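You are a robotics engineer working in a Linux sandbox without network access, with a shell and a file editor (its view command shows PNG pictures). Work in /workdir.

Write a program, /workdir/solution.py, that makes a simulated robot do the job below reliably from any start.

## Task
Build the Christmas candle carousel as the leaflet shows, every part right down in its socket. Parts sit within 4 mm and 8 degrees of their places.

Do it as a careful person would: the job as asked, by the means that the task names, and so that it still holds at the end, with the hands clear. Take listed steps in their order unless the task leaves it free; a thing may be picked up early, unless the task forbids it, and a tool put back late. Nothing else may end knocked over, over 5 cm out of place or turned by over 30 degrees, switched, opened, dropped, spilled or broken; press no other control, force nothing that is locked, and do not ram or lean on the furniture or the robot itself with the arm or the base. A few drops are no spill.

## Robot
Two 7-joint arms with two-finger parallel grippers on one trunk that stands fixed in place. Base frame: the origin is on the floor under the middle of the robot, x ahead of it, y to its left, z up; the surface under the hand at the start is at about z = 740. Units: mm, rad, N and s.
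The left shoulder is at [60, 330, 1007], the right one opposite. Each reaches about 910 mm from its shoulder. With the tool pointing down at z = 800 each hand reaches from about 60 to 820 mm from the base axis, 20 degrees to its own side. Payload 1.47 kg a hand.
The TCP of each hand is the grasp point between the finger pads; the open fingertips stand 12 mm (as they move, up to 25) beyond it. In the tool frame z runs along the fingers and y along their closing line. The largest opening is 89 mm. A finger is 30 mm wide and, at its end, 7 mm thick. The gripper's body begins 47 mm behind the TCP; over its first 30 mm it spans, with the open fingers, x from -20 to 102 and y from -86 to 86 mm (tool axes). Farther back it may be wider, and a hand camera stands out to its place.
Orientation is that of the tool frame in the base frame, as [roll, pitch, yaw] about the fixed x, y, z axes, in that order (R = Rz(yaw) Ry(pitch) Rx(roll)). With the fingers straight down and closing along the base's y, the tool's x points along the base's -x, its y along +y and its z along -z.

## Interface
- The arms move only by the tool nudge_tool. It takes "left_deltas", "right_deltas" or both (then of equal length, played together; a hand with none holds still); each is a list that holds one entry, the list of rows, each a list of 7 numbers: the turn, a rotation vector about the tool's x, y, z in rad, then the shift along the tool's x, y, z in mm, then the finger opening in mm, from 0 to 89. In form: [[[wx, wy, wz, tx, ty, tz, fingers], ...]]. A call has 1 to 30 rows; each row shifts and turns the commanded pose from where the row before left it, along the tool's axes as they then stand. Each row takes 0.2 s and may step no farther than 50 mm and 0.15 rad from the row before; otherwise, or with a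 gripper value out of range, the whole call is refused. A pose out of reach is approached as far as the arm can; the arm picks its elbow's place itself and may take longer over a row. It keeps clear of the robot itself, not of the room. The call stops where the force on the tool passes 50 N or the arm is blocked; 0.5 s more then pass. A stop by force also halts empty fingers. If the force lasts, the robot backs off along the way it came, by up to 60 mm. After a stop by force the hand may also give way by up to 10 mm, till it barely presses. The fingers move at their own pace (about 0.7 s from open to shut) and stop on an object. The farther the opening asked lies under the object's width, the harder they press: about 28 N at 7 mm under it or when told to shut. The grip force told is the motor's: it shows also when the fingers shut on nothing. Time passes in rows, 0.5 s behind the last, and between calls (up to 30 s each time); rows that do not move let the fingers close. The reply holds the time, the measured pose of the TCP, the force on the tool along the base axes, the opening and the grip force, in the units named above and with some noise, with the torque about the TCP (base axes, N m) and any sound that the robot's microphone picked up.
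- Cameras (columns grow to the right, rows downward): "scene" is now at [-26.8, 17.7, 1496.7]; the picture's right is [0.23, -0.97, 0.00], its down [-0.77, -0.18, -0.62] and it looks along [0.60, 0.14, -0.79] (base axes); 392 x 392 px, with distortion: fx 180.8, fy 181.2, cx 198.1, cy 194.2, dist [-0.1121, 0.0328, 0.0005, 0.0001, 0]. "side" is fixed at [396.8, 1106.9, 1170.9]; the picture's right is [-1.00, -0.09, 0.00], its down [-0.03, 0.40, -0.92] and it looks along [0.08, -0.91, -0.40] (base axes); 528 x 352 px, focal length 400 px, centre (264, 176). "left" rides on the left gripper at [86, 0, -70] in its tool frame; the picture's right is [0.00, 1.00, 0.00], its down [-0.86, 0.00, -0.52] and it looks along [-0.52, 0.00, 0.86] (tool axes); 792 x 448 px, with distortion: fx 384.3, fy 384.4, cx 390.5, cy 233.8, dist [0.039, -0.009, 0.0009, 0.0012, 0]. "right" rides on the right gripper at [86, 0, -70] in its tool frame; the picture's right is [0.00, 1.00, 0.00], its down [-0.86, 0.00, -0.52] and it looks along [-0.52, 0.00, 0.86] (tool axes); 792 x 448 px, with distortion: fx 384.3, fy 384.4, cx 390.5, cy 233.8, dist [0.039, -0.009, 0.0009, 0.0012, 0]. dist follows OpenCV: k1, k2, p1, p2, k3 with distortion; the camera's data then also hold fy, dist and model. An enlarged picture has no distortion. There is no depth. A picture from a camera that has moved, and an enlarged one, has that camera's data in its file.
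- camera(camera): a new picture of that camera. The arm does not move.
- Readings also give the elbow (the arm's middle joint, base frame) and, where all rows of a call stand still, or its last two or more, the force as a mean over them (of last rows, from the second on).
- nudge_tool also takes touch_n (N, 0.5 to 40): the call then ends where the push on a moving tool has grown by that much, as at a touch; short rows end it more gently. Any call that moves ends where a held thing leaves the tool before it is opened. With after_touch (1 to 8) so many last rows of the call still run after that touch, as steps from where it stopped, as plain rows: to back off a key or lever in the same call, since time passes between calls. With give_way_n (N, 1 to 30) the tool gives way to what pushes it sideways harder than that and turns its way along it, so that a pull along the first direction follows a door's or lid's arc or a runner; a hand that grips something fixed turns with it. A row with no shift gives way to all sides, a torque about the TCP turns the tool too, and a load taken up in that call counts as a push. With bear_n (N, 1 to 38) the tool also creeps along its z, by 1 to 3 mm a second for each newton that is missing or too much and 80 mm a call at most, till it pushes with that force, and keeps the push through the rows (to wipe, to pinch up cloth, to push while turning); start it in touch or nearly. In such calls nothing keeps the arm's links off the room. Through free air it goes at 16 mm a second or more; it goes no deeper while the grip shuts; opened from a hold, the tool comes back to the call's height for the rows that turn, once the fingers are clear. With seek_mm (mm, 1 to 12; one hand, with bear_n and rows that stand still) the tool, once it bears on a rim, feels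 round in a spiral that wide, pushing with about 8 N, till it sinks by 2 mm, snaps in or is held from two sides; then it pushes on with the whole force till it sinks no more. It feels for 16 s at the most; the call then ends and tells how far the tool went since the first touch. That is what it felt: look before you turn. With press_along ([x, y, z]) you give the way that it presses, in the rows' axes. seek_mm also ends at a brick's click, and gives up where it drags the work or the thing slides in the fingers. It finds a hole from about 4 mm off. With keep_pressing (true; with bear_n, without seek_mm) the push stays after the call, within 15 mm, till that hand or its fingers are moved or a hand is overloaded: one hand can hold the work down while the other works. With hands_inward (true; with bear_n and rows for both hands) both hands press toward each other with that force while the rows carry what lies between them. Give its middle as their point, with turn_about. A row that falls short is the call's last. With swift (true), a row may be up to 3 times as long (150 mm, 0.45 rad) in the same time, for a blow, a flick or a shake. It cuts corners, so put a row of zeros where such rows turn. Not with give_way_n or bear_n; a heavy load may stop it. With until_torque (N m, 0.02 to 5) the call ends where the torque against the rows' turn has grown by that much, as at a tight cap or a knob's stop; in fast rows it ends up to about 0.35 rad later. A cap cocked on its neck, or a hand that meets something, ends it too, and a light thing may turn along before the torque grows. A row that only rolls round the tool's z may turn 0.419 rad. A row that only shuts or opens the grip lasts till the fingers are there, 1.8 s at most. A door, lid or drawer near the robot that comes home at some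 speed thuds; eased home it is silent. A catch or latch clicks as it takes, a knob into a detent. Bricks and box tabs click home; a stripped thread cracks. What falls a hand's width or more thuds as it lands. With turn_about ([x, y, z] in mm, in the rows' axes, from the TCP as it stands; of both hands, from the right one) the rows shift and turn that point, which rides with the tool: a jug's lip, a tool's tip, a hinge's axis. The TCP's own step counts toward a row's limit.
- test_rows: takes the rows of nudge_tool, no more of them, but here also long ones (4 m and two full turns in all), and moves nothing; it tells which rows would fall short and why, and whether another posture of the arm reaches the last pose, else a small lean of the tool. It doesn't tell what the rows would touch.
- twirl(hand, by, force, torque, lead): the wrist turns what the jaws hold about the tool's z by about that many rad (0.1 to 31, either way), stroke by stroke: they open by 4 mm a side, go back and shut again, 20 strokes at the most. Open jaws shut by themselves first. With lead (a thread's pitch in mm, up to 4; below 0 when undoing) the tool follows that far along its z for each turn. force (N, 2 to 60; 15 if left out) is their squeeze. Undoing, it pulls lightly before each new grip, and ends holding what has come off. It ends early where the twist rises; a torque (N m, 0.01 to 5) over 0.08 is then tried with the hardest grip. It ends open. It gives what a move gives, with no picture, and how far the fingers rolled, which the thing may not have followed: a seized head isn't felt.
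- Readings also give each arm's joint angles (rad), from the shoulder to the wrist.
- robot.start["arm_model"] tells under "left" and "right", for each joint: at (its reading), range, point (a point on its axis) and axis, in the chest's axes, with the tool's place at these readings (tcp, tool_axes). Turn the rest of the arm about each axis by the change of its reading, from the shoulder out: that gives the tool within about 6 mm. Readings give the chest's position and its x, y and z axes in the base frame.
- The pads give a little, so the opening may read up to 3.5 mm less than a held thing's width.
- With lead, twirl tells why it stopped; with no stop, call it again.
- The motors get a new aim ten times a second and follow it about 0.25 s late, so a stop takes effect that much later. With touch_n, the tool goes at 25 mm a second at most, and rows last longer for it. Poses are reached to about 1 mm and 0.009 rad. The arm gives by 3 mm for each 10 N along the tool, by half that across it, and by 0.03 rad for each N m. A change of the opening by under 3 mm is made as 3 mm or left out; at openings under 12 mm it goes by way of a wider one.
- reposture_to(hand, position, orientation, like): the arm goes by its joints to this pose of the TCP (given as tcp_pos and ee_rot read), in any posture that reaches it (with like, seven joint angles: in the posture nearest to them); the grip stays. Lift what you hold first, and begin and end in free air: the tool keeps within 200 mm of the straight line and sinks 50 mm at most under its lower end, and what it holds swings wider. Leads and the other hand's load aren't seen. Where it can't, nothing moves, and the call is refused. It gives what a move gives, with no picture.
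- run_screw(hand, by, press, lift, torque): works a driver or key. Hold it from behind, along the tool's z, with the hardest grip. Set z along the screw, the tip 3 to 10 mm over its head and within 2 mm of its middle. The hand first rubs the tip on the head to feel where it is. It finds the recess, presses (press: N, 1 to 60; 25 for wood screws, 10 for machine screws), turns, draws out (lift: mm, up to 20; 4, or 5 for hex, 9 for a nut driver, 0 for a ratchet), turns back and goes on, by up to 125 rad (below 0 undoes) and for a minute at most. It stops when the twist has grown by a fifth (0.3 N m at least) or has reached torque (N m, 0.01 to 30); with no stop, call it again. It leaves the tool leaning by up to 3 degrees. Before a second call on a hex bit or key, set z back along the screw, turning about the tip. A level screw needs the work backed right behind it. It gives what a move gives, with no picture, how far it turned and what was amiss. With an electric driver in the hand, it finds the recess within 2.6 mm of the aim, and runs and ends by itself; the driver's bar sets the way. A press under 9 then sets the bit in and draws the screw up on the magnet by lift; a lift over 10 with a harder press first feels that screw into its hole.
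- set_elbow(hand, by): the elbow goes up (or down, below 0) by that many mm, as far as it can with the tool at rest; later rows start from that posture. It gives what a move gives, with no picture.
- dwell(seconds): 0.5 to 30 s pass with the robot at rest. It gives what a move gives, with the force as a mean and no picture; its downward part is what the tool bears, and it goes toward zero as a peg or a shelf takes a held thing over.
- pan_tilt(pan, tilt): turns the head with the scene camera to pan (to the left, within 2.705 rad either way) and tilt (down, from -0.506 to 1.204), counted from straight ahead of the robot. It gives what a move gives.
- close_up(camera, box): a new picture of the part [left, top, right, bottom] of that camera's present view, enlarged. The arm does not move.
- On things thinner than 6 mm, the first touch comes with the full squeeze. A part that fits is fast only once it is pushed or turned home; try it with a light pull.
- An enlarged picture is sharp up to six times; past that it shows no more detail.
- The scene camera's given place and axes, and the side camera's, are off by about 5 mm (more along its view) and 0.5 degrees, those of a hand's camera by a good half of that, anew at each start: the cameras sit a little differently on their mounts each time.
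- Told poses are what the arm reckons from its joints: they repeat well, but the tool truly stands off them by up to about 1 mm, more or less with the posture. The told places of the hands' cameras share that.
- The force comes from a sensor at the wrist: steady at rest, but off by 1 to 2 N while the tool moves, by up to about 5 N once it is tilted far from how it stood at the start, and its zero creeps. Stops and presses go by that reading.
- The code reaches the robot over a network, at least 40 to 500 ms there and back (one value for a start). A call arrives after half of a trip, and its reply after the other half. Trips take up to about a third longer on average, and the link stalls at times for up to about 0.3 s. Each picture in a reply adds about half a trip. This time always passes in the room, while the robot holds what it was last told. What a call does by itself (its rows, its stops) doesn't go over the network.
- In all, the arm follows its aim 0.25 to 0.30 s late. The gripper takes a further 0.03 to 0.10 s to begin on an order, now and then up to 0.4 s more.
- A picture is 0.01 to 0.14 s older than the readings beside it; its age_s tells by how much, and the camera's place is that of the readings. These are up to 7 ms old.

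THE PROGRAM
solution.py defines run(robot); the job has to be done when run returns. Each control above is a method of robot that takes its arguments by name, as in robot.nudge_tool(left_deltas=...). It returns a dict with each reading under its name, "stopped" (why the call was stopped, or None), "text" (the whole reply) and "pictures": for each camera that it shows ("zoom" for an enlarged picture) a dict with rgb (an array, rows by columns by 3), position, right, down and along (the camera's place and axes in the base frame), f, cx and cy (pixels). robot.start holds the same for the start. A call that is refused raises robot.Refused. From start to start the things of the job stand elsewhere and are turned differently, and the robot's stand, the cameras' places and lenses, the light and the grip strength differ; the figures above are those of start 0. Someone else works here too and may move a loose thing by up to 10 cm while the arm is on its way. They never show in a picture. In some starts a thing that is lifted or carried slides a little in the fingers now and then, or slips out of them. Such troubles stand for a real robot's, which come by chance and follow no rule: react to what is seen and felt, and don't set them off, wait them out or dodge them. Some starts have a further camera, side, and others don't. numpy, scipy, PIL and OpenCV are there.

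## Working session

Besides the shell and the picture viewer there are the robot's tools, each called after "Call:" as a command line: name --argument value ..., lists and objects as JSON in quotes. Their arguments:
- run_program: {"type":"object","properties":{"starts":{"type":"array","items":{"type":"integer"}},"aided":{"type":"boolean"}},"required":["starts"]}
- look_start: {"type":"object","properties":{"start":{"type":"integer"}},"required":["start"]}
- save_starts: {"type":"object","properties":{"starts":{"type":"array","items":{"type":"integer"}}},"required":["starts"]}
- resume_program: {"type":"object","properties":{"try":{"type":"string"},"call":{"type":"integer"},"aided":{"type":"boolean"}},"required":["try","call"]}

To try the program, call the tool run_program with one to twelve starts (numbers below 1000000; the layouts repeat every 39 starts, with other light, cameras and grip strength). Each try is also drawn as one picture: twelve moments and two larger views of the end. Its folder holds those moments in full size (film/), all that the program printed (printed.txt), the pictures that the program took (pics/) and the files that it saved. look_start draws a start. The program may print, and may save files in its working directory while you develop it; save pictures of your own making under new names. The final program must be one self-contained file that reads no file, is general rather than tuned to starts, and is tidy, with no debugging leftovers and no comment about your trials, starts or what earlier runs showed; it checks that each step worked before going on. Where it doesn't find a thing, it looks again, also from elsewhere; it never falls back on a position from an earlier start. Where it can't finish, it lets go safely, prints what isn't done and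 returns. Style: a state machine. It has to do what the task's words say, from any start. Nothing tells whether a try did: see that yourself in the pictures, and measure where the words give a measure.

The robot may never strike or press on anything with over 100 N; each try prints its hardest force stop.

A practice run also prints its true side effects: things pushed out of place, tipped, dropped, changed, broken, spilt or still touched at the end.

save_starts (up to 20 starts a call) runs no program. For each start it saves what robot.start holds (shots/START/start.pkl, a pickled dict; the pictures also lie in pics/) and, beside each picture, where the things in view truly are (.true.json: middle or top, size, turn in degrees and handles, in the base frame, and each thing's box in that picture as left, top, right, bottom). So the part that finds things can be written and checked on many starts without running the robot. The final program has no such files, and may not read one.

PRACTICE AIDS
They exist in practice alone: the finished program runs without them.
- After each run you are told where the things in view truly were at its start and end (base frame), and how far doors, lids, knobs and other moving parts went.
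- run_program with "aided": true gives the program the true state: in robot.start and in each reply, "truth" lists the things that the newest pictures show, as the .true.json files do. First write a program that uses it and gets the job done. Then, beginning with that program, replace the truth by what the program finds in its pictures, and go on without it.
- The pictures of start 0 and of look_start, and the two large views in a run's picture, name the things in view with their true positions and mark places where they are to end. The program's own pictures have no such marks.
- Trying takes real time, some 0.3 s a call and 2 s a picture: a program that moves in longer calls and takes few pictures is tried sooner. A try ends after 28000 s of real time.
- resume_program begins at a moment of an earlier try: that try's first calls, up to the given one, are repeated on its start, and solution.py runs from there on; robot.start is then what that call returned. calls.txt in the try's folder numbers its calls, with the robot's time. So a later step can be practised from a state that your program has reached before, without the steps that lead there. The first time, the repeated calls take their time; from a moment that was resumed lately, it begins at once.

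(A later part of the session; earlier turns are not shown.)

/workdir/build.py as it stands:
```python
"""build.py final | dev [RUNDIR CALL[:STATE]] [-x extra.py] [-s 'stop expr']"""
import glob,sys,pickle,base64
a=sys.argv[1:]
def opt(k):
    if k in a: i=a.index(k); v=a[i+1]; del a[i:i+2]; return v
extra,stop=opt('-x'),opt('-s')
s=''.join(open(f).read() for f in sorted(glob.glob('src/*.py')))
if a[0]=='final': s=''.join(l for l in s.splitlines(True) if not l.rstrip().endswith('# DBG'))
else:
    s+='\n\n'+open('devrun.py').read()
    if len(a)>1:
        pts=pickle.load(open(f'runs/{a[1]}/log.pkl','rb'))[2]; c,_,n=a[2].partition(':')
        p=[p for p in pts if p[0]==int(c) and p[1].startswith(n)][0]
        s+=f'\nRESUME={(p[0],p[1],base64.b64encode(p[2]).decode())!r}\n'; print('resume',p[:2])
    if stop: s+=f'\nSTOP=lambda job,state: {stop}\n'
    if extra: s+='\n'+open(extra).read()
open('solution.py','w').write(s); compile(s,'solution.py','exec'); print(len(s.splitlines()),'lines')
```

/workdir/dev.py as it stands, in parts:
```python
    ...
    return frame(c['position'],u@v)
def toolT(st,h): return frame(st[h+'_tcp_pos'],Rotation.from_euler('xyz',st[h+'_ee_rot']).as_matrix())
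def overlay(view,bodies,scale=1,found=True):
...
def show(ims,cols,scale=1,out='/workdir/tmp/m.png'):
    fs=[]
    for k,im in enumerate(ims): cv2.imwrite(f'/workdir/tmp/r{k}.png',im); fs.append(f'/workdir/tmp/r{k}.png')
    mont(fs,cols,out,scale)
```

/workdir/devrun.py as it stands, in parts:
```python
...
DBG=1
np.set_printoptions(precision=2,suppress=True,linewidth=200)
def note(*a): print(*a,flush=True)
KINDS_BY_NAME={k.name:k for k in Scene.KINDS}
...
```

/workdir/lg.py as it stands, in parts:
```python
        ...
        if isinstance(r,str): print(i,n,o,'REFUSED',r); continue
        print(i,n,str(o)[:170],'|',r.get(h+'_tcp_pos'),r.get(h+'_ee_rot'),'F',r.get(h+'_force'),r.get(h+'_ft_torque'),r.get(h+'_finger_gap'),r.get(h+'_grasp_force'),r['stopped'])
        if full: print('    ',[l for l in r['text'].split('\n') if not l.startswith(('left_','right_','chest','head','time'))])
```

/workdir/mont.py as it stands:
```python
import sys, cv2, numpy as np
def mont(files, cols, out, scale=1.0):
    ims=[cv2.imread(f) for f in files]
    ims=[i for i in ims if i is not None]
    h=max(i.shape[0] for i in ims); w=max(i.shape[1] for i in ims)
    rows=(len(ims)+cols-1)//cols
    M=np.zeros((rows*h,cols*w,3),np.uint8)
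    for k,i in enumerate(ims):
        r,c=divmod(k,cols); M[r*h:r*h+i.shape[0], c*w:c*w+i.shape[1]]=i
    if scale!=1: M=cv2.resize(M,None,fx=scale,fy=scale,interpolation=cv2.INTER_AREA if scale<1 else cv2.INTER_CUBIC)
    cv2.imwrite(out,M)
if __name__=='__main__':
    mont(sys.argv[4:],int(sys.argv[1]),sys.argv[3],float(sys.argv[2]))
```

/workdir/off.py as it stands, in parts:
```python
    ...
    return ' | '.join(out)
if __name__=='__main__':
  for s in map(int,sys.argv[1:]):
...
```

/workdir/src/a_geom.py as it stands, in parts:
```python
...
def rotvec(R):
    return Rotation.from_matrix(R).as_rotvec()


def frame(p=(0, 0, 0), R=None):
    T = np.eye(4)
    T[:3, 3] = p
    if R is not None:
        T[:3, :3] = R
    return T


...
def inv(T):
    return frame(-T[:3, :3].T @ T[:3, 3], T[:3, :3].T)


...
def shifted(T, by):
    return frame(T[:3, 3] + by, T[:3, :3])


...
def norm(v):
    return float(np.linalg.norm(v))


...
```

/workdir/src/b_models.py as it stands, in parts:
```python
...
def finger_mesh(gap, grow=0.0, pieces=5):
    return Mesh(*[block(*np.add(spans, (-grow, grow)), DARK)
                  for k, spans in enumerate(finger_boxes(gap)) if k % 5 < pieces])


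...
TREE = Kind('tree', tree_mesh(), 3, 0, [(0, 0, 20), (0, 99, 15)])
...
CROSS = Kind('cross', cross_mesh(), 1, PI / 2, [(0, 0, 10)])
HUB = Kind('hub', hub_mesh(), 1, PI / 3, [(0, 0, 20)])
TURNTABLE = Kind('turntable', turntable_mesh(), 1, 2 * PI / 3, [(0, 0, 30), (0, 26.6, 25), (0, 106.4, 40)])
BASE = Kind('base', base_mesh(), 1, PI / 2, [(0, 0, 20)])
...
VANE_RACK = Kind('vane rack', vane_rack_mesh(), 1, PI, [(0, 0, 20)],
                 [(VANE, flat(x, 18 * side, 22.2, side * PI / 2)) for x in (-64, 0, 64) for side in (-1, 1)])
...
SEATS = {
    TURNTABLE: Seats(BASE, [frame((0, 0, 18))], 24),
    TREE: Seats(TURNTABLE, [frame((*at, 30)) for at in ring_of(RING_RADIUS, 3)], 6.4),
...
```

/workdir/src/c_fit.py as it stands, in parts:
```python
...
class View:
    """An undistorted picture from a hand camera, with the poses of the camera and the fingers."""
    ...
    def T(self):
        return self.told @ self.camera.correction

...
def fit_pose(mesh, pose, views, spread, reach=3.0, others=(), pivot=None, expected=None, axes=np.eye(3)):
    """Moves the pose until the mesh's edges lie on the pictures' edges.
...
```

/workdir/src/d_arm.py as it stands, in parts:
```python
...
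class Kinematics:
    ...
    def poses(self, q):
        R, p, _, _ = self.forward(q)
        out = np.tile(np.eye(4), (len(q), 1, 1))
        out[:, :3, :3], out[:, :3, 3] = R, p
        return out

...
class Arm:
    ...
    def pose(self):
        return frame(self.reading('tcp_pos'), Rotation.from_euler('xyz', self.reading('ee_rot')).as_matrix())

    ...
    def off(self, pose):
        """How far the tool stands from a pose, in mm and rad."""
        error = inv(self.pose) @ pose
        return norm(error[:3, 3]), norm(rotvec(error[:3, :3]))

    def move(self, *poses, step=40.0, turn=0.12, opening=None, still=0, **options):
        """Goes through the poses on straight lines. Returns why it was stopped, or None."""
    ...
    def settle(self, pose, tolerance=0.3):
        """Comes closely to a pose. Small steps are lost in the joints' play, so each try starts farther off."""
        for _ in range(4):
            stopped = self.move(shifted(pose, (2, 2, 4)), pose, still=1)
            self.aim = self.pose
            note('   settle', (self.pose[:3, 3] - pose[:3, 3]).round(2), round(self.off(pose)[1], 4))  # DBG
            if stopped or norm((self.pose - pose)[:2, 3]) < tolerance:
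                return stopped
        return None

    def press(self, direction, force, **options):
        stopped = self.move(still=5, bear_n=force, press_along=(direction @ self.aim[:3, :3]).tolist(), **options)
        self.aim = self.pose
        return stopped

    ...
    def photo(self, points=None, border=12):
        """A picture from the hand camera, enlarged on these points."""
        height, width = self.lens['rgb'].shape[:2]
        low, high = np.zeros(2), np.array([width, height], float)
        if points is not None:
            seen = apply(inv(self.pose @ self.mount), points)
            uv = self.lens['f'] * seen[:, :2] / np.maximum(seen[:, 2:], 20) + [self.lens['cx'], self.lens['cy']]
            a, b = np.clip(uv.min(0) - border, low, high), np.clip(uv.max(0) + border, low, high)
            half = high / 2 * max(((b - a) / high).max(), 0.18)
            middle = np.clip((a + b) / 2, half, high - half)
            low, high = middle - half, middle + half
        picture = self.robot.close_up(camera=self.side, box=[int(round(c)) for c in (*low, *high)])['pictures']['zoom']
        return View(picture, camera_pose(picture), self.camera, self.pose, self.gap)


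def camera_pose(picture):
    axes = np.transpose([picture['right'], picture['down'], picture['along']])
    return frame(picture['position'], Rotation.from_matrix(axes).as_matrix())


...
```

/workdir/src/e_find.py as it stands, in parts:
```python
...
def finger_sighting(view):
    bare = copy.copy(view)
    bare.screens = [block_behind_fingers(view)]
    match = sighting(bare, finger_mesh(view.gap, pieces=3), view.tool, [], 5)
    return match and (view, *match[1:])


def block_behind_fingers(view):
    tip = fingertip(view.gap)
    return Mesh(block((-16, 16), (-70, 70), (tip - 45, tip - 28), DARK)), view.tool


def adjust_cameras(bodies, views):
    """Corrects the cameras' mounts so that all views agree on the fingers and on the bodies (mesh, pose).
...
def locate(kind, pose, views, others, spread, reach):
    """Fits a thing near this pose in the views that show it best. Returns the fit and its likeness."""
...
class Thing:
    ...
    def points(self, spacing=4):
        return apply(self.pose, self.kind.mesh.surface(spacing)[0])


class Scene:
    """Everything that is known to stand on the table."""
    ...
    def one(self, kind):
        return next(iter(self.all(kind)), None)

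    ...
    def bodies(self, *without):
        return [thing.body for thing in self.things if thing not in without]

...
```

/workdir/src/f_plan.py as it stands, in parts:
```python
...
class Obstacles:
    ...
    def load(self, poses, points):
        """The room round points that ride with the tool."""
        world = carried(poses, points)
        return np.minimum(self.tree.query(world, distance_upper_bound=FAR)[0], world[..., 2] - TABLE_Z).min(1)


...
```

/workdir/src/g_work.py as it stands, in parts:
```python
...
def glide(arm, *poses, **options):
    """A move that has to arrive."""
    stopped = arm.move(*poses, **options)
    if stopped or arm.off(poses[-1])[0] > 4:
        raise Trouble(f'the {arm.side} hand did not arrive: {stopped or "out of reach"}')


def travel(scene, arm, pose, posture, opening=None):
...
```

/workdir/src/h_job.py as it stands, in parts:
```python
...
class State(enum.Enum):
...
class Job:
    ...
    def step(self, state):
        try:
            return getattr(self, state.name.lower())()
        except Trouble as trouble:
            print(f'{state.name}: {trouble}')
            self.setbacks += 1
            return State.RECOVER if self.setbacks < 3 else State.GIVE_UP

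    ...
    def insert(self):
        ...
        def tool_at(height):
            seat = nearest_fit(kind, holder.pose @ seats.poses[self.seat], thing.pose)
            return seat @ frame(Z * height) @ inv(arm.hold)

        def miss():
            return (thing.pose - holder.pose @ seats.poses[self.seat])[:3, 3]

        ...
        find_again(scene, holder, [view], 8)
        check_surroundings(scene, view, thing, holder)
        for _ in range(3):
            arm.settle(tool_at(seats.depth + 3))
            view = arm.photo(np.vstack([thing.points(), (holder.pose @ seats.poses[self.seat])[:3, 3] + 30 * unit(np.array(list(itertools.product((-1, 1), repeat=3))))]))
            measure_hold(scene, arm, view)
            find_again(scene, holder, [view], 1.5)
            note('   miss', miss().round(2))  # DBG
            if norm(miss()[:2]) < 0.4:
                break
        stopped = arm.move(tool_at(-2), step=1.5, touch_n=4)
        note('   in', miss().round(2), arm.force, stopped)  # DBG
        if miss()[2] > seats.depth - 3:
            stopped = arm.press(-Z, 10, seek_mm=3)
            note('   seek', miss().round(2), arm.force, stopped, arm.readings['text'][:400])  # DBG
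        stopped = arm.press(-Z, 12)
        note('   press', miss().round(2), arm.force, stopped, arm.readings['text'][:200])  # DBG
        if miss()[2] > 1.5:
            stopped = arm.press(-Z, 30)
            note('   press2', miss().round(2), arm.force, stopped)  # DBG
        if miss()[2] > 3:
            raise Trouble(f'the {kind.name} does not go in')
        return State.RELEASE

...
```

View /workdir/runs/011_start0/film.png

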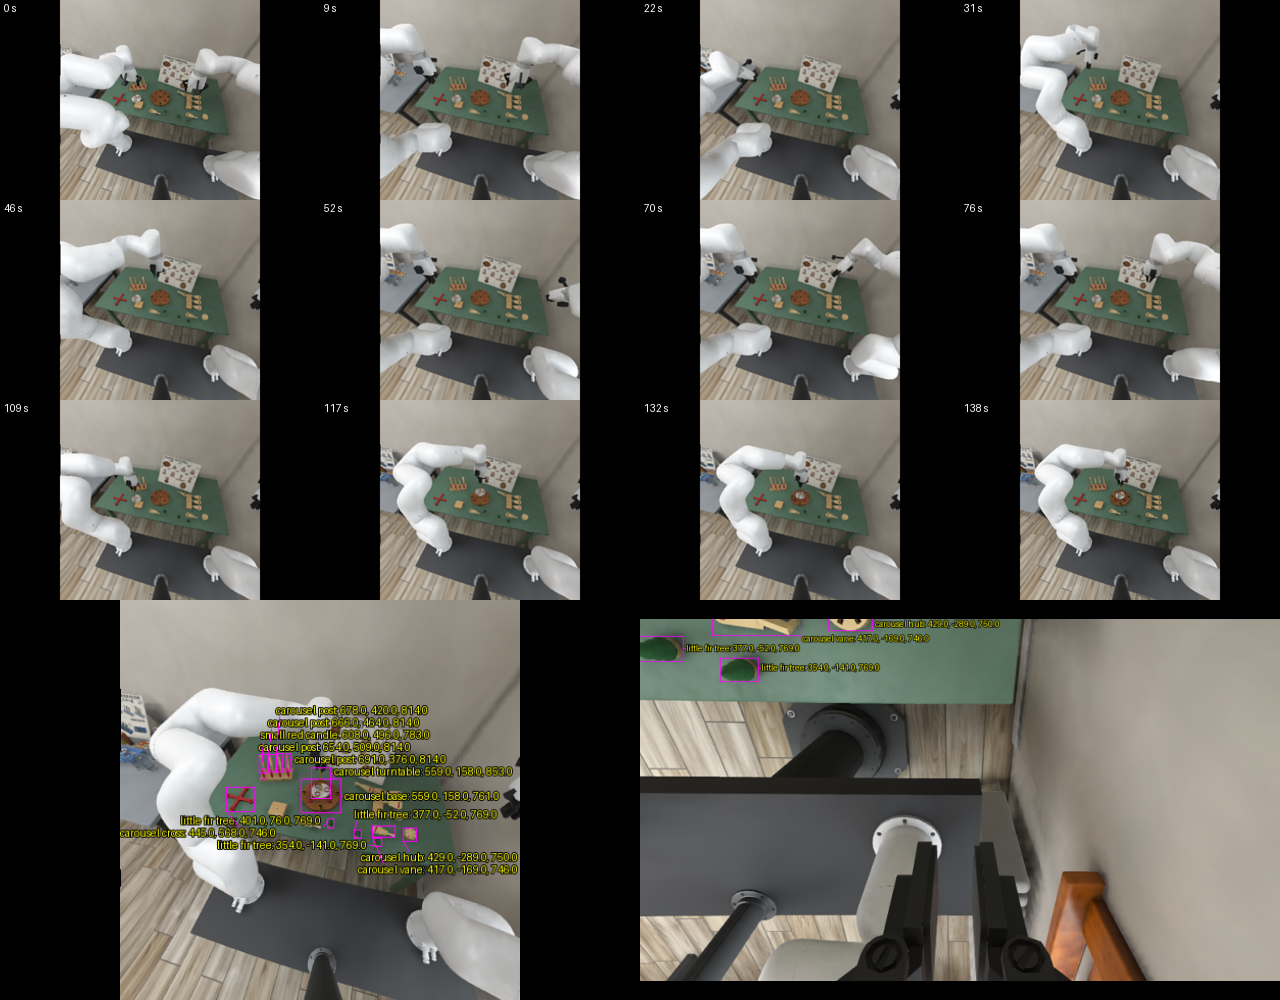

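```bash
cd /workdir; cat > ed.py <<'EOF'
def sub(f,a,b):
    f='/workdir/src/'+f if '/' not in f and not f.startswith('dev') else f
    s=open(f).read(); assert s.count(a)==1,(f,a,s.count(a)); open(f,'w').write(s.replace(a,b))
def between(f,a,b,new):
    f='/workdir/src/'+f; s=open(f).read(); assert s.count(a)==1,(f,a,s.count(a)); i=s.index(a); j=s.index(b,i+len(a)) if b else len(s)
    open(f,'w').write(s[:i]+new+s[j:])
EOF
python - <<'EOF'
from ed import *
sub('b_models.py',"[frame((0, 0, 18))], 24)","[frame((0, 0, 20))], 22)")
sub('d_arm.py',"self.move(shifted(pose, (2, 2, 4)), pose, still=1)","self.move(*[shifted(pose, (2, 2, 4))] * 3, pose, still=1)")
between('h_job.py',"        stopped = arm.press(-Z, 12)","        if miss()[2] > 3:","""        if miss()[2] > 1.5:
            stopped = arm.move(tool_at(-6), step=1.5, touch_n=12)
            note('   press', miss().round(2), arm.force, stopped)  # DBG
""")
sub('h_job.py',"arm.move(tool_at(-2), step=1.5, touch_n=4)","arm.move(tool_at(-4), step=1.5, touch_n=4)")
sub('h_job.py',"norm(miss()[:2]) < 0.4:","norm(miss()[:2]) < 0.55:")
sub('g_work.py',"""    stopped = arm.move(*poses, **options)
""","""    stopped = arm.move(*poses, **options)
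    if not stopped and 1.2 < arm.off(poses[-1])[0] < 15:
        arm.aim = arm.pose
        stopped = arm.move(poses[-1])
""")
sub('devrun.py',"def note(*a): print(*a,flush=True)","def note(*a): print(*[x[:42] if isinstance(x,str) and x.startswith('stopped in') and 'as much as' in x else x for x in a],flush=True)")
EOF
python build.py dev 011_start0 37
```

```text
resume (37, 'INSERT')
1860 lines
```

Call:
resume_program --try "011_start0" --call 37

```text
start 0: the program ran to its end; ended at 117 s after 0 calls; force stops 0; side effects: cc table is still touched; picture: runs/012_start0/film.png
truly, at the start (base frame, mm): carousel base middle [559.0, 158.0, 761.0], turned -78.0 degrees; carousel post middle [654.0, 509.0, 814.0], turned -74.0 degrees; small red candle middle [608.0, 496.0, 783.0], turned -74.0 degrees; carousel post middle [666.0, 464.0, 814.0], turned -74.0 degrees; small red candle middle [620.0, 452.0, 783.0], turned -74.0 degrees; carousel post middle [678.0, 420.0, 814.0], turned -74.0 degrees; small red candle middle [632.0, 407.0, 783.0], turned -74.0 degrees; carousel post middle [691.0, 376.0, 814.0], turned -74.0 degrees; small red candle middle [645.0, 363.0, 783.0], turned -74.0 degrees; carousel turntable middle [481.0, 387.0, 832.0], turned 96.0 degrees; little fir tree middle [354.0, -141.0, 769.0], turned -85.0 degrees; little fir tree middle [401.0, 76.0, 769.0], turned -96.0 degrees; little fir tree middle [377.0, -52.0, 769.0], turned 57.0 degrees; carousel cross middle [445.0, 568.0, 746.0], turned -48.0 degrees; carousel hub middle [429.0, -289.0, 750.0], turned 32.0 degrees; carousel vane middle [417.0, -169.0, 746.0], turned 73.0 degrees
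truly, at the end (base frame, mm): carousel base middle [559.0, 158.0, 761.0], turned -78.0 degrees; carousel post middle [654.0, 509.0, 814.0], turned -74.0 degrees; small red candle middle [608.0, 496.0, 783.0], turned -74.0 degrees; carousel post middle [666.0, 464.0, 814.0], turned -74.0 degrees; small red candle middle [620.0, 452.0, 783.0], turned -74.0 degrees; carousel post middle [678.0, 420.0, 814.0], turned -74.0 degrees; small red candle middle [632.0, 407.0, 783.0], turned -74.0 degrees; carousel post middle [691.0, 376.0, 814.0], turned -74.0 degrees; small red candle middle [645.0, 363.0, 783.0], turned -74.0 degrees; carousel turntable middle [561.0, 158.0, 900.0], turned 72.0 degrees; little fir tree middle [354.0, -141.0, 769.0], turned -85.0 degrees; little fir tree middle [401.0, 76.0, 769.0], turned -96.0 degrees; little fir tree middle [377.0, -52.0, 769.0], turned 57.0 degrees; carousel cross middle [445.0, 568.0, 746.0], turned -48.0 degrees; carousel hub middle [429.0, -289.0, 750.0], turned 32.0 degrees; carousel vane middle [417.0, -169.0, 746.0], turned 73.0 degrees
Traceback (most recent call last):
  File "solution.py", line 1853, in run
    for k,v in vars(Job(REC) if 'arm_model' in REC.start else job).items(): vars(job).setdefault(k,v)
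                    ~~~^^^^^
  File "solution.py", line 1620, in __init__
    self.arms = [Arm(robot, side, readings) for side in PARKING]
                 ~~~^^^^^^^^^^^^^^^^^^^^^^^
  File "solution.py", line 656, in __init__
    self.lens = start['pictures'][side]
                ~~~~~~~~~~~~~~~~~^^^^^^
KeyError: 'left'
```

```bash
cd /workdir; sed -i "/vars(Job(REC)/d" devrun.py; python build.py dev 011_start0 37
```

```text
resume (37, 'INSERT')
1859 lines
```

Call:
resume_program --try "011_start0" --call 37

```text
start 0: the program ran to its end; ended at 219 s after 54 calls; force stops 0; side effects: none; picture: runs/013_start0/film.png
truly, at the start (base frame, mm): carousel base middle [559.0, 158.0, 761.0], turned -78.0 degrees; carousel post middle [654.0, 509.0, 814.0], turned -74.0 degrees; small red candle middle [608.0, 496.0, 783.0], turned -74.0 degrees; carousel post middle [666.0, 464.0, 814.0], turned -74.0 degrees; small red candle middle [620.0, 452.0, 783.0], turned -74.0 degrees; carousel post middle [678.0, 420.0, 814.0], turned -74.0 degrees; small red candle middle [632.0, 407.0, 783.0], turned -74.0 degrees; carousel post middle [691.0, 376.0, 814.0], turned -74.0 degrees; small red candle middle [645.0, 363.0, 783.0], turned -74.0 degrees; carousel turntable middle [481.0, 387.0, 832.0], turned 96.0 degrees; little fir tree middle [354.0, -141.0, 769.0], turned -85.0 degrees; little fir tree middle [401.0, 76.0, 769.0], turned -96.0 degrees; little fir tree middle [377.0, -52.0, 769.0], turned 57.0 degrees; carousel cross middle [445.0, 568.0, 746.0], turned -48.0 degrees; carousel hub middle [429.0, -289.0, 750.0], turned 32.0 degrees; carousel vane middle [417.0, -169.0, 746.0], turned 73.0 degrees
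truly, at the end (base frame, mm): carousel base middle [559.0, 158.0, 761.0], turned -78.0 degrees; carousel post middle [654.0, 509.0, 814.0], turned -74.0 degrees; small red candle middle [608.0, 496.0, 783.0], turned -74.0 degrees; carousel post middle [666.0, 464.0, 814.0], turned -74.0 degrees; small red candle middle [620.0, 452.0, 783.0], turned -74.0 degrees; carousel post middle [678.0, 420.0, 814.0], turned -74.0 degrees; small red candle middle [632.0, 407.0, 783.0], turned -74.0 degrees; carousel post middle [691.0, 376.0, 814.0], turned -74.0 degrees; small red candle middle [645.0, 363.0, 783.0], turned -74.0 degrees; carousel turntable middle [563.0, 158.0, 852.0], turned 70.0 degrees; little fir tree middle [354.0, -141.0, 769.0], turned -85.0 degrees; little fir tree middle [586.0, 179.0, 818.0], turned -14.0 degrees; little fir tree middle [567.0, 127.0, 819.0], turned 30.0 degrees; carousel cross middle [445.0, 568.0, 746.0], turned -48.0 degrees; carousel hub middle [429.0, -289.0, 750.0], turned 32.0 degrees; carousel vane middle [417.0, -169.0, 746.0], turned 73.0 degrees
96 367
   miss [0.25 0.24 9.34]
   in [-0.01  0.05 -1.43] [-0.3  0.   0.8] stopped in row 9 (left hand): the force on
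[63] RELEASE t=168 real=48
   found turntable at [559, 159, 851] [0.47 0.9  0.25] [ 2.8  0.6 -0.3] z 758.94 0.86 0.95 592
   found tree at [566, 129, 817] [ 0.46 -2.74 -0.71] [-0.2  0.2 -0.6] z 786.5 0.7 0.85 183
   seated tree 2 [ 2.08 -0.61 -0.69] [-0.3 -2.9 -0. ]
[66] CHOOSE t=171 real=51
[66] PICK t=171 real=52
   plan tree at [402, 75, 769] left  lean -20 cost 2.1
   travel left 11 [-0.29  0.02  0.31 -0.01 -0.1   0.01  0.09] [0.38 0.01]
   found tree at [402, 75, 769] [-3.09  2.81 -1.42] [0.  0.1 1.4] z 738.03 0.85 0.97 190
   down [-0.1   0.51 -1.22] [-0.4 -0.6  0.1] None
   grip 24.0 23.0 23.0 [-0.4 -0.5  0.1]
   lifted 24.0 [-0.4 -0.6 -0.4]
   hold [-0.82 -0.45  0.25] [ 0.   0.4 -0.1] y -0.45 -0.07 0.89 0.84 469
[74] CARRY t=186 real=62
   travel left 19 [-0.    0.    0.   -0.   -0.    0.    0.01] [0.98 0.01]
[76] INSERT t=194 real=70
   hold [-0.15 -0.19 -0.01] [-0.1 -0.2  0.1] y -0.19 -0.22 0.94 0.89 228
   found turntable at [560, 156, 851] [-0.79 -2.11 -0.07] [-0.3  0.3 -0.1] z 758.88 0.82 0.94 511
   around tree at [566, 125, 816] 0.55 0.08
   settle [-0.24 -0.82 -0.48] 0.0051
   settle [ 0.16  0.08 -0.18] 0.0046
   hold [ 0.66 -0.   -0.52] [-0.3  0.  -0.1] y -0.0 -0.09 0.91 0.9 341
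   found turntable at [560, 154, 851] [ 0.11  0.24 -0.1 ] [ 0.2 -0.3 -0.2] z 758.77 0.84 0.96 354
   miss [ 1.1  -0.15  9.41]
   settle [-0.05  0.51 -0.1 ] 0.0022
   settle [ 0.15  0.41 -0.2 ] 0.0022
   settle [ 0.15 -0.59  0.4 ] 0.0022
   settle [-0.05 -0.19  0.  ] 0.0024
   hold [-0.38  0.1  -0.33] [-0.1  0.3 -0.1] y 0.1 0.07 0.92 0.89 340
   found turntable at [560, 154, 851] [-0.06 -0.31  0.27] [-0.1  0.1  0.1] z 759.04 0.83 0.95 354
   miss [ 0.06 -0.62  9.6 ]
   settle [ 0.04 -0.08  0.36] 0.0058
   hold [0.08 0.   0.05] [-0.1 -0.1 -0.1] y 0.0 0.08 0.89 0.9 341
   found turntable at [560, 154, 851] [-0.05  0.05 -0.02] [ 0.1 -0.1 -0. ] z 759.02 0.81 0.95 353
   miss [ 0.44 -0.45  9.61]
   in [ 0.84  0.65 -1.69] [-0.1 -0.5  0.2] stopped in row 10 (left hand): the force o
[88] RELEASE t=215 real=91
   found turntable at [560, 154, 851] [0.72 0.63 0.45] [ 0.3 -1.2 -1.4] z 759.48 0.67 0.88 553
   found tree at [583, 177, 818] [ 1.32  1.35 -0.73] [-1.7  1.4 -2. ] z 787.32 0.76 0.91 167
   seated tree None [ 2.45  0.41 -3.58] [ 0.1  3.1 -0. ]
RELEASE: the tree at [585, 179, 817] does not sit right
[91] RECOVER t=218 real=94
[91] GIVE_UP t=218 real=94
```

```bash
cd /workdir; head -42 runs/013_start0/printed.txt | cut -c1-200; ls runs/013_start0/pics | grep png | tr '\n' ' '
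```

```text
[37] INSERT t=117 real=0
   hold [ 0.17 -0.24 -0.99] [-0.1 -0.1 -0. ] y -0.24 0.09 0.82 0.95 874
   found base at [561, 158, 760] [-1.45  0.38 -0.18] [ 0.1  0.1 -0. ] z 738.8 0.89 0.94 664
   settle [0.22 0.46 0.41] 0.0013
   settle [-0.18 -0.44  0.31] 0.0013
   settle [ 0.52  1.06 -0.59] 0.0013
   settle [ 0.02 -0.24  0.51] 0.0013
   hold [-0.16  0.2   0.68] [ 0.1 -0.1  0. ] y 0.2 0.11 0.85 0.96 874
   found base at [559, 159, 760] [ 0.02 -0.05 -0.23] [ 0. -0. -0.] z 738.58 0.87 0.95 451
   miss [-0.4   0.11 25.06]
   in [ 1.43 -1.45 -0.04] [-0.2 -0.3  0. ] stopped in row 20 (left hand): the force o
[44] RELEASE t=131 real=14
   found base at [559, 159, 760] [ 0.09 -0.12  0.2 ] [ 0.  -0.1  0. ] z 738.77 0.87 0.94 774
   found turntable at [560, 158, 851] [-1.23  0.85  1.29] [0.3 0.5 0. ] z 759.82 0.84 0.96 870
   seated turntable 0 [-0.23 -0.43  1.05] [ 0.  0. -0.]
[48] CHOOSE t=137 real=19
[48] PICK t=137 real=20
   plan tree at [378, -52, 769] left  lean -20 cost 2.2
   travel left 9 [-0.31  0.04  0.38 -0.01 -0.2   0.02  0.14] [0.75 0.  ]
   found tree at [378, -52, 769] [-3.03  3.02 -1.4 ] [ 0.2 -0.   3.1] z 737.83 0.85 0.96 190
   down [ 0.75  1.03 -0.21] [-0.4 -0.6  0.3] None
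   grip 24.0 23.0 27.6 [-0.5 -0.4  0.3]
   lifted 24.0 [-0.3 -0.5 -0.2]
   hold [-0.49 -0.95  0.01] [0.7 0.6 0. ] y -0.95 -0.32 0.66 0.88 474
[55] CARRY t=152 real=32
   travel left 8 [-0.25  0.02  0.31 -0.01 -0.16  0.04  0.1 ] [1.07 0.  ]
[56] INSERT t=156 real=35
   hold [ 0.04 -0.26  0.41] [-0.7 -0.1  0.4] y -0.26 -0.19 0.92 0.87 230
   found turntable at [560, 158, 852] [-0.5   1.77 -1.21] [ 0.4 -0.2 -0.1] z 758.61 0.86 0.97 550
   settle [ 0.21  0.73 -0.44] 0.0031
   settle [-0.09 -0.47 -0.04] 0.0068
   settle [0.31 0.63 0.76] 0.0036
   settle [-0.09  0.53 -0.74] 0.0074
   hold [-0.22 -0.07 -0.93] [0.1 0.2 0. ] y -0.07 -0.29 0.94 0.89 344
   found turntable at [559, 159, 851] [ 0.11 -0.23  0.08] [-0.3 -0.1  0. ] z 758.69 0.82 0.96 367
   miss [0.25 0.24 9.34]
   in [-0.01  0.05 -1.43] [-0.3  0.   0.8] stopped in row 9 (left hand): the force on
[63] RELEASE t=168 real=48
   found turntable at [559, 159, 851] [0.47 0.9  0.25] [ 2.8  0.6 -0.3] z 758.94 0.86 0.95 592
   found tree at [566, 129, 817] [ 0.46 -2.74 -0.71] [-0.2  0.2 -0.6] z 786.5 0.7 0.85 183
   seated tree 2 [ 2.08 -0.61 -0.69] [-0.3 -2.9 -0. ]
[66] CHOOSE t=171 real=51
052_zoom.png 058_zoom.png 064_zoom.png 067_zoom.png 073_zoom.png 075_zoom.png 081_zoom.png 086_zoom.png 089_zoom.png 095_zoom.png 099_zoom.png 102_zoom.png 108_zoom.png 110_zoom.png 115_zoom.png 
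```

```bash
cd /workdir; cat > rp.py <<'EOF'
"""offline access to logged runs"""
from dev import *
import io,zlib
KN={k.name:k for k in Scene.KINDS}
class Run:
    def __init__(s,*names):
        s.log={}; s.points=[]
        for n in names:
            first,log,pts,start=pickle.load(open(f'/workdir/runs/{n}/log.pkl','rb'))
            if first==0: s.start=start
            s.log={k:v for k,v in s.log.items() if k<=first}; s.log.update(enumerate(log,first+1)); s.points=[p for p in s.points if p[0]<first]+pts
    def job(s,call,name='',robot=None):
        p=[p for p in s.points if p[0]<=call and p[1].startswith(name)][-1]
        class U(pickle.Unpickler):
            def persistent_load(_,p): return {'kind':lambda:KN[p[1]],'robot':lambda:robot,'state':lambda:State[p[1]],'class':lambda:globals()[p[1]],'blank':lambda:np.zeros(p[1],np.uint8)}[p[0]]()
        j=U(io.BytesIO(zlib.decompress(p[2]))).load(); j.at=p[:2]; return j
    def reply(s,c):
        r=dict(s.log[c][2]); r['pictures']={k:{**p,'rgb':cv2.imdecode(p['rgb'],1)} for k,p in r['pictures'].items()}; return r
    def shots(s,a=0,b=1e9): return [c for c in s.log if s.log[c][0]=='close_up' and a<=c<=b]
    def view(s,c,job=None):
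        job=job or s.job(max(c,s.points[min(2,len(s.points)-1)][0])); side=s.log[c][1]['camera']; p=s.reply(c)['pictures']['zoom']
        k=c
        while isinstance(s.log[k][2],str) or side+'_tcp_pos' not in s.log[k][2]: k-=1
        r=s.log[k][2]; v=View(p,camera_pose(p),job.arms[side=='right'].camera,toolT(r,side),r[side+'_finger_gap']); v.side=side; v.call=c; return v
    def replay(s,call,name='',steps=1):
        run=s
        class Rb:
            Refused=KeyError; start=run.start if hasattr(run,'start') else None
            def __getattr__(r,n):
                def f(**kw):
                    r.c+=1
                    if r.c not in run.log or run.log[r.c][0]!=n: raise SystemExit(f'diverged at {r.c}: {n}')
                    return run.reply(r.c)
                return f
        rb=Rb(); j=s.job(call,name,rb); rb.c=j.at[0]; st=State[j.at[1]]
        try:
            for _ in range(steps): print(rb.c,st.name); st=j.step(st)
        except SystemExit as e: print(e)
        return j,st
def up(im): return cv2.rotate(im,cv2.ROTATE_180)
if __name__=='__main__':
    R=Run(*sys.argv[1].split(',')); ims=[]
    for c in map(int,sys.argv[4:]):
        im=up(R.view(c).rgb[...,::-1]); cv2.putText(im,str(c),(5,18),0,0.55,(0,255,255),2); ims.append(im)
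    show(ims,int(sys.argv[2]),float(sys.argv[3]))
EOF
cat > t18.py <<'EOF'
from rp import *
R=Run('011_start0','013_start0'); print(R.shots())
J=R.job(56,'INS'); print([a.camera.correction[:3,3] for a in J.arms])
ims=[]
J=R.job(48,'PICK'); v=R.view(50); t=J.plan.thing; f,_=locate(TREE,t.pose,[v],[],t.spread,8); ims.append(up(overlay(v,[(TREE.mesh,f.pose),(finger_mesh(v.gap,pieces=3),v.tool)])))
J=R.job(55,'CARRY'); v=R.view(54); ims.append(up(overlay(v,[J.plan.thing.body,(finger_mesh(v.gap,pieces=3),v.tool)])))
J=R.job(63,'REL'); v=R.view(R.shots(57,63)[-1]); ims.append(up(overlay(v,[(TREE.mesh,v.tool@J.arms[0].hold),J.scene.one(TURNTABLE).body,(finger_mesh(v.gap,pieces=3),v.tool)])))
J=R.job(91,'REC'); v=R.view(R.shots(88,91)[-1]); ims.append(up(overlay(v,J.scene.bodies())))
show(ims,2,1)
EOF
python t18.py
```

```text
[7, 9, 11, 14, 16, 19, 21, 23, 26, 28, 31, 36, 38, 43, 48, 50, 55, 57, 62, 66, 69, 74, 77, 80, 85, 87, 91]
[array([ 1.98,  0.3 , -0.76]), array([-0.68,  0.51,  2.44])]Traceback (most recent call last):
  File "/workdir/t18.py", line 6, in <module>
    J=R.job(55,'CARRY'); v=R.view(54); ims.append(up(overlay(v,[J.plan.thing.body,(finger_mesh(v.gap,pieces=3),v.tool)])))
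                           ~~~~~~^^^^
  File "/workdir/rp.py", line 21, in view
    job=job or s.job(max(c,s.points[min(2,len(s.points)-1)][0])); side=s.log[c][1]['camera']; p=s.reply(c)['pictures']['zoom']
                                                                       ~~~~~~~~~~~^^^^^^^^^^
KeyError: 'camera'
```

View /workdir/tmp/m.png

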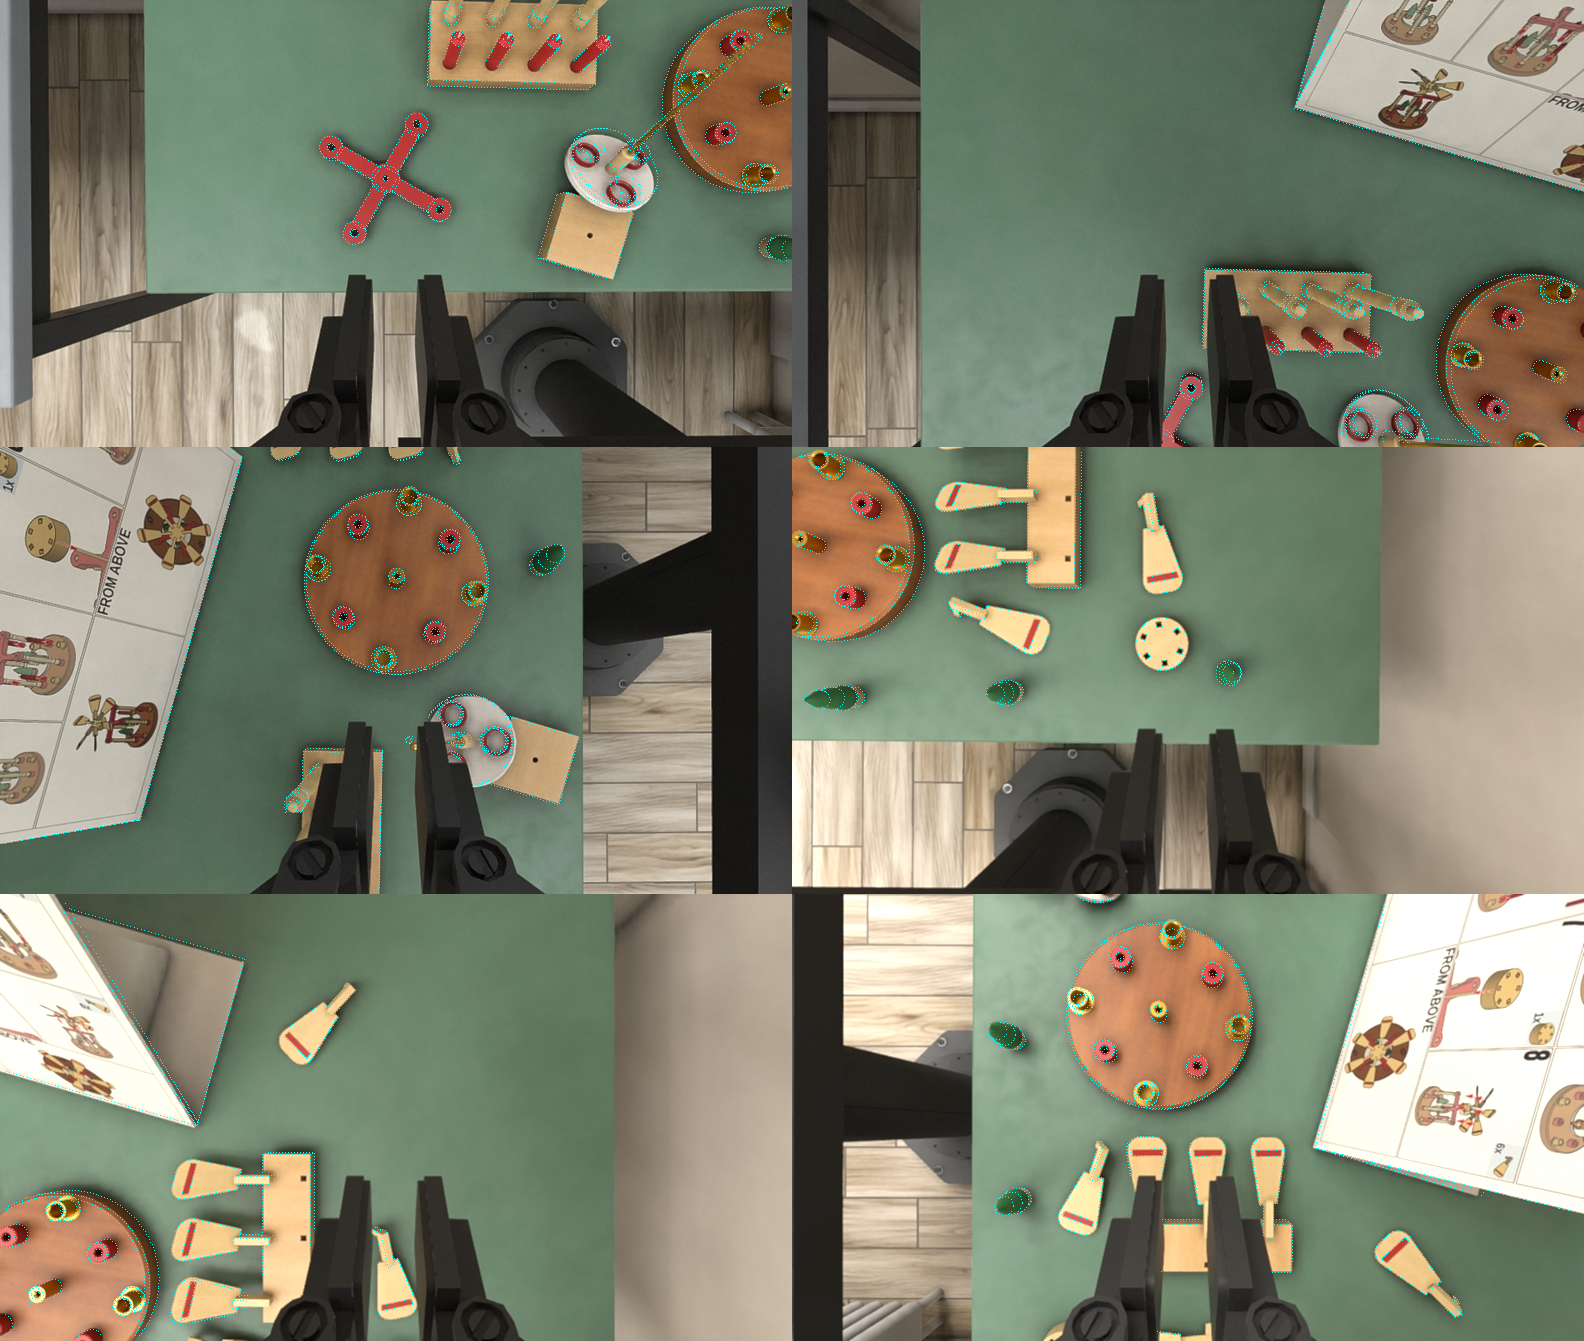

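```bash
cd /workdir; sed -i 's/R.view(54)/R.view(55)/' t18.py; python t18.py
```

```text
[7, 9, 11, 14, 16, 19, 21, 23, 26, 28, 31, 36, 38, 43, 48, 50, 55, 57, 62, 66, 69, 74, 77, 80, 85, 87, 91]
[array([ 1.98,  0.3 , -0.76]), array([-0.68,  0.51,  2.44])]
```

View /workdir/tmp/m.png

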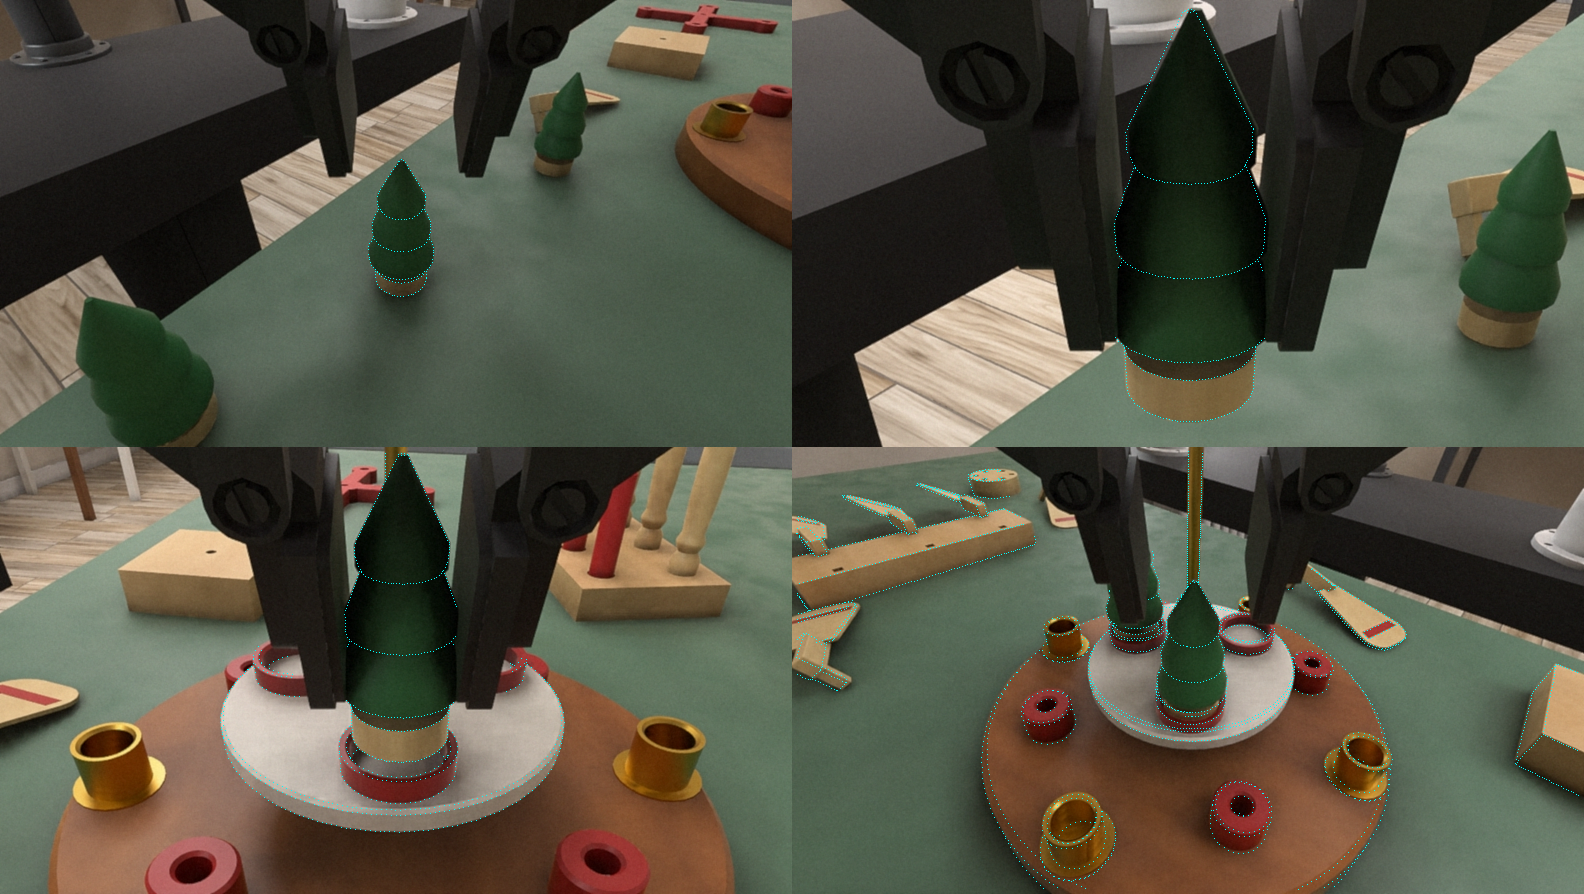

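```bash
cd /workdir; cat > t19.py <<'EOF'
from rp import *
R=Run('011_start0','013_start0')
J=R.job(28,'CHO'); S=J.scene
V=[R.view(c,J) for c in R.shots(0,28)]; C=[R.view(c,J) for c in (38,48,57,66,77,91)]
cam=J.arms[0].camera; c0=cam.correction.copy(); print(c0[:3,3],rotvec(c0[:3,:3])*1000)
tr={'base':(559,158),'cross':(445,568),'hub':(429,-289)}
def per_view(views):
    for v in views:
        o=[]
        for k in (BASE,CROSS,HUB):
            t=S.one(k); f=fit_pose(k.mesh,t.pose,[v],(.01,.01,.1,5,5,3),4,S.bodies(t))
            if f.points>60 and f.share>.6: o.append((k.name,(f.pose[:3,3]-[*tr[k.name],740]).round(1).tolist(),np.degrees(rotvec(f.pose[:3,:3])[:0]).tolist(),np.round(f.pose[:2,2]*1000).tolist()))
        m=finger_sighting(v)
        if m:
            b=copy.copy(v); b.screens=[block_behind_fingers(v)]; f=fit_pose(finger_mesh(v.gap,pieces=3),v.tool,[b],(.005,.005,.005,3,3,3),2); o.append(('fing',(inv(v.tool)@f.pose)[:3,3].round(1).tolist()))
        print(v.call,v.side,v.T[:3,2].round(1),o)
per_view(V+C)
B=[S.one(k).body for k in (BASE,CROSS,HUB,VANE_RACK)]
adjust_cameras(B,V+C); c=cam.correction; print(c[:3,3],rotvec(c[:3,:3])*1000)
per_view(C)
EOF
python t19.py
```

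```text
[ 1.98  0.3  -0.76] [-7.76 -0.75 -1.88]
7 left [-0. -0. -1.] [('base', [1.8, 0.3, -0.8], [], [-1.0, 4.0]), ('cross', [0.4, 0.3, -1.4], [], [-0.0, -4.0]), ('fing', [0.2, 0.1, -0.4])]
9 left [-0. -0. -1.] [('base', [2.0, 0.2, -1.4], [], [0.0, 2.0]), ('fing', [1.0, -0.6, -1.3])]
11 left [ 0.  -0.2 -1. ] [('base', [1.6, 0.1, -1.1], [], [1.0, 4.0]), ('cross', [0.6, 0.2, -1.5], [], [-0.0, -3.0]), ('fing', [-0.0, 1.1, -0.5])]
14 left [ 0.  0. -1.] [('base', [1.2, 0.1, -1.4], [], [1.0, -2.0]), ('fing', [0.1, -0.0, -0.2])]
16 left [-0.3 -0.  -0.9] [('base', [1.0, 0.4, -1.2], [], [-0.0, 0.0]), ('cross', [-0.4, 0.5, -2.7], [], [-1.0, -5.0]), ('hub', [1.5, 1.2, -0.7], [], [3.0, 2.0]), ('fing', [0.5, 0.0, -0.6])]
19 right [-0. -0. -1.] [('base', [2.2, 1.9, -1.2], [], [-0.0, -0.0]), ('hub', [2.1, 0.3, 2.1], [], [3.0, 0.0]), ('fing', [-0.0, 0.0, 0.9])]
21 right [-0. -0. -1.] [('base', [2.5, -1.6, -0.0], [], [1.0, -0.0]), ('fing', [-0.0, -0.3, 0.4])]
23 right [ 0.   0.2 -1. ] [('hub', [3.5, -0.4, 0.9], [], [5.0, -0.0]), ('fing', [-0.6, -0.3, -1.3])]
26 right [ 0. -0. -1.] [('base', [2.4, -1.3, 0.3], [], [2.0, 3.0]), ('fing', [-1.6, 1.3, -0.3])]
28 right [-0.3 -0.  -0.9] [('base', [1.8, -0.1, 0.4], [], [-2.0, -1.0]), ('hub', [2.5, 0.9, 0.7], [], [4.0, 4.0]), ('fing', [0.1, -0.0, -0.0])]
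38 left [-0.5  0.2 -0.9] [('base', [0.3, 0.7, -1.2], [], [3.0, -1.0]), ('cross', [-1.7, 1.7, -3.2], [], [-1.0, -3.0]), ('fing', [-3.8, -0.5, 4.4])]
48 left [-0.5  0.2 -0.9] [('base', [0.4, 0.5, -1.2], [], [1.0, -0.0]), ('cross', [-1.7, 1.8, -3.5], [], [-2.0, -3.0]), ('fing', [0.1, 0.1, -0.3])]
57 left [-0.1  0.8 -0.6] [('base', [0.3, 1.9, -1.2], [], [-2.0, 1.0]), ('cross', [-0.2, 0.2, -2.1], [], [-1.0, -2.0]), ('fing', [-2.5, -0.1, 3.0])]
66 left [-0.1  0.8 -0.6] [('base', [0.8, 2.1, -1.1], [], [-2.0, 1.0]), ('cross', [-0.8, 2.1, -1.8], [], [-0.0, -3.0]), ('fing', [-0.6, -0.2, -0.1])]
77 left [-0.6 -0.5 -0.6] [('base', [0.1, -0.2, -1.1], [], [-2.0, 2.0]), ('hub', [0.5, 0.7, -0.7], [], [4.0, 5.0]), ('fing', [-2.5, -0.2, 2.3])]
91 left [-0.6 -0.5 -0.6] [('base', [0.1, -0.3, -1.2], [], [-2.0, 2.0]), ('hub', [0.9, 1.1, -0.7], [], [4.0, 4.0]), ('fing', [-0.2, 0.1, -0.2])]
[ 2.04  0.16 -1.99] [-8.27 -1.44 -2.06]
38 left [-0.5  0.2 -0.9] [('base', [0.9, 0.7, -0.2], [], [3.0, -1.0]), ('cross', [-1.1, 2.0, -2.1], [], [-2.0, -5.0]), ('fing', [-3.2, -0.5, 3.5])]
48 left [-0.5  0.2 -0.9] [('base', [1.0, 0.5, -0.1], [], [1.0, -1.0]), ('cross', [-1.3, 2.3, -2.4], [], [-0.0, -3.0]), ('fing', [1.0, 0.1, -1.6])]
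57 left [-0.1  0.8 -0.6] [('base', [0.6, 1.0, -0.5], [], [-3.0, 0.0]), ('cross', [0.1, 0.2, -1.6], [], [-1.0, -3.0]), ('fing', [-1.8, -0.1, 2.0])]
66 left [-0.1  0.8 -0.6] [('base', [1.0, 1.1, -0.4], [], [-3.0, 0.0]), ('cross', [-0.7, 2.2, -1.2], [], [-1.0, -3.0]), ('fing', [0.1, -0.2, -1.0])]
77 left [-0.6 -0.5 -0.6] [('base', [0.8, 0.5, -0.3], [], [-1.0, 2.0]), ('hub', [0.6, 0.4, -0.1], [], [5.0, 6.0]), ('fing', [-1.8, -0.2, 1.3])]
91 left [-0.6 -0.5 -0.6] [('base', [0.8, 0.4, -0.5], [], [-1.0, 1.0]), ('hub', [0.7, 0.9, -0.2], [], [4.0, 5.0]), ('fing', [0.5, 0.1, -1.2])]
```

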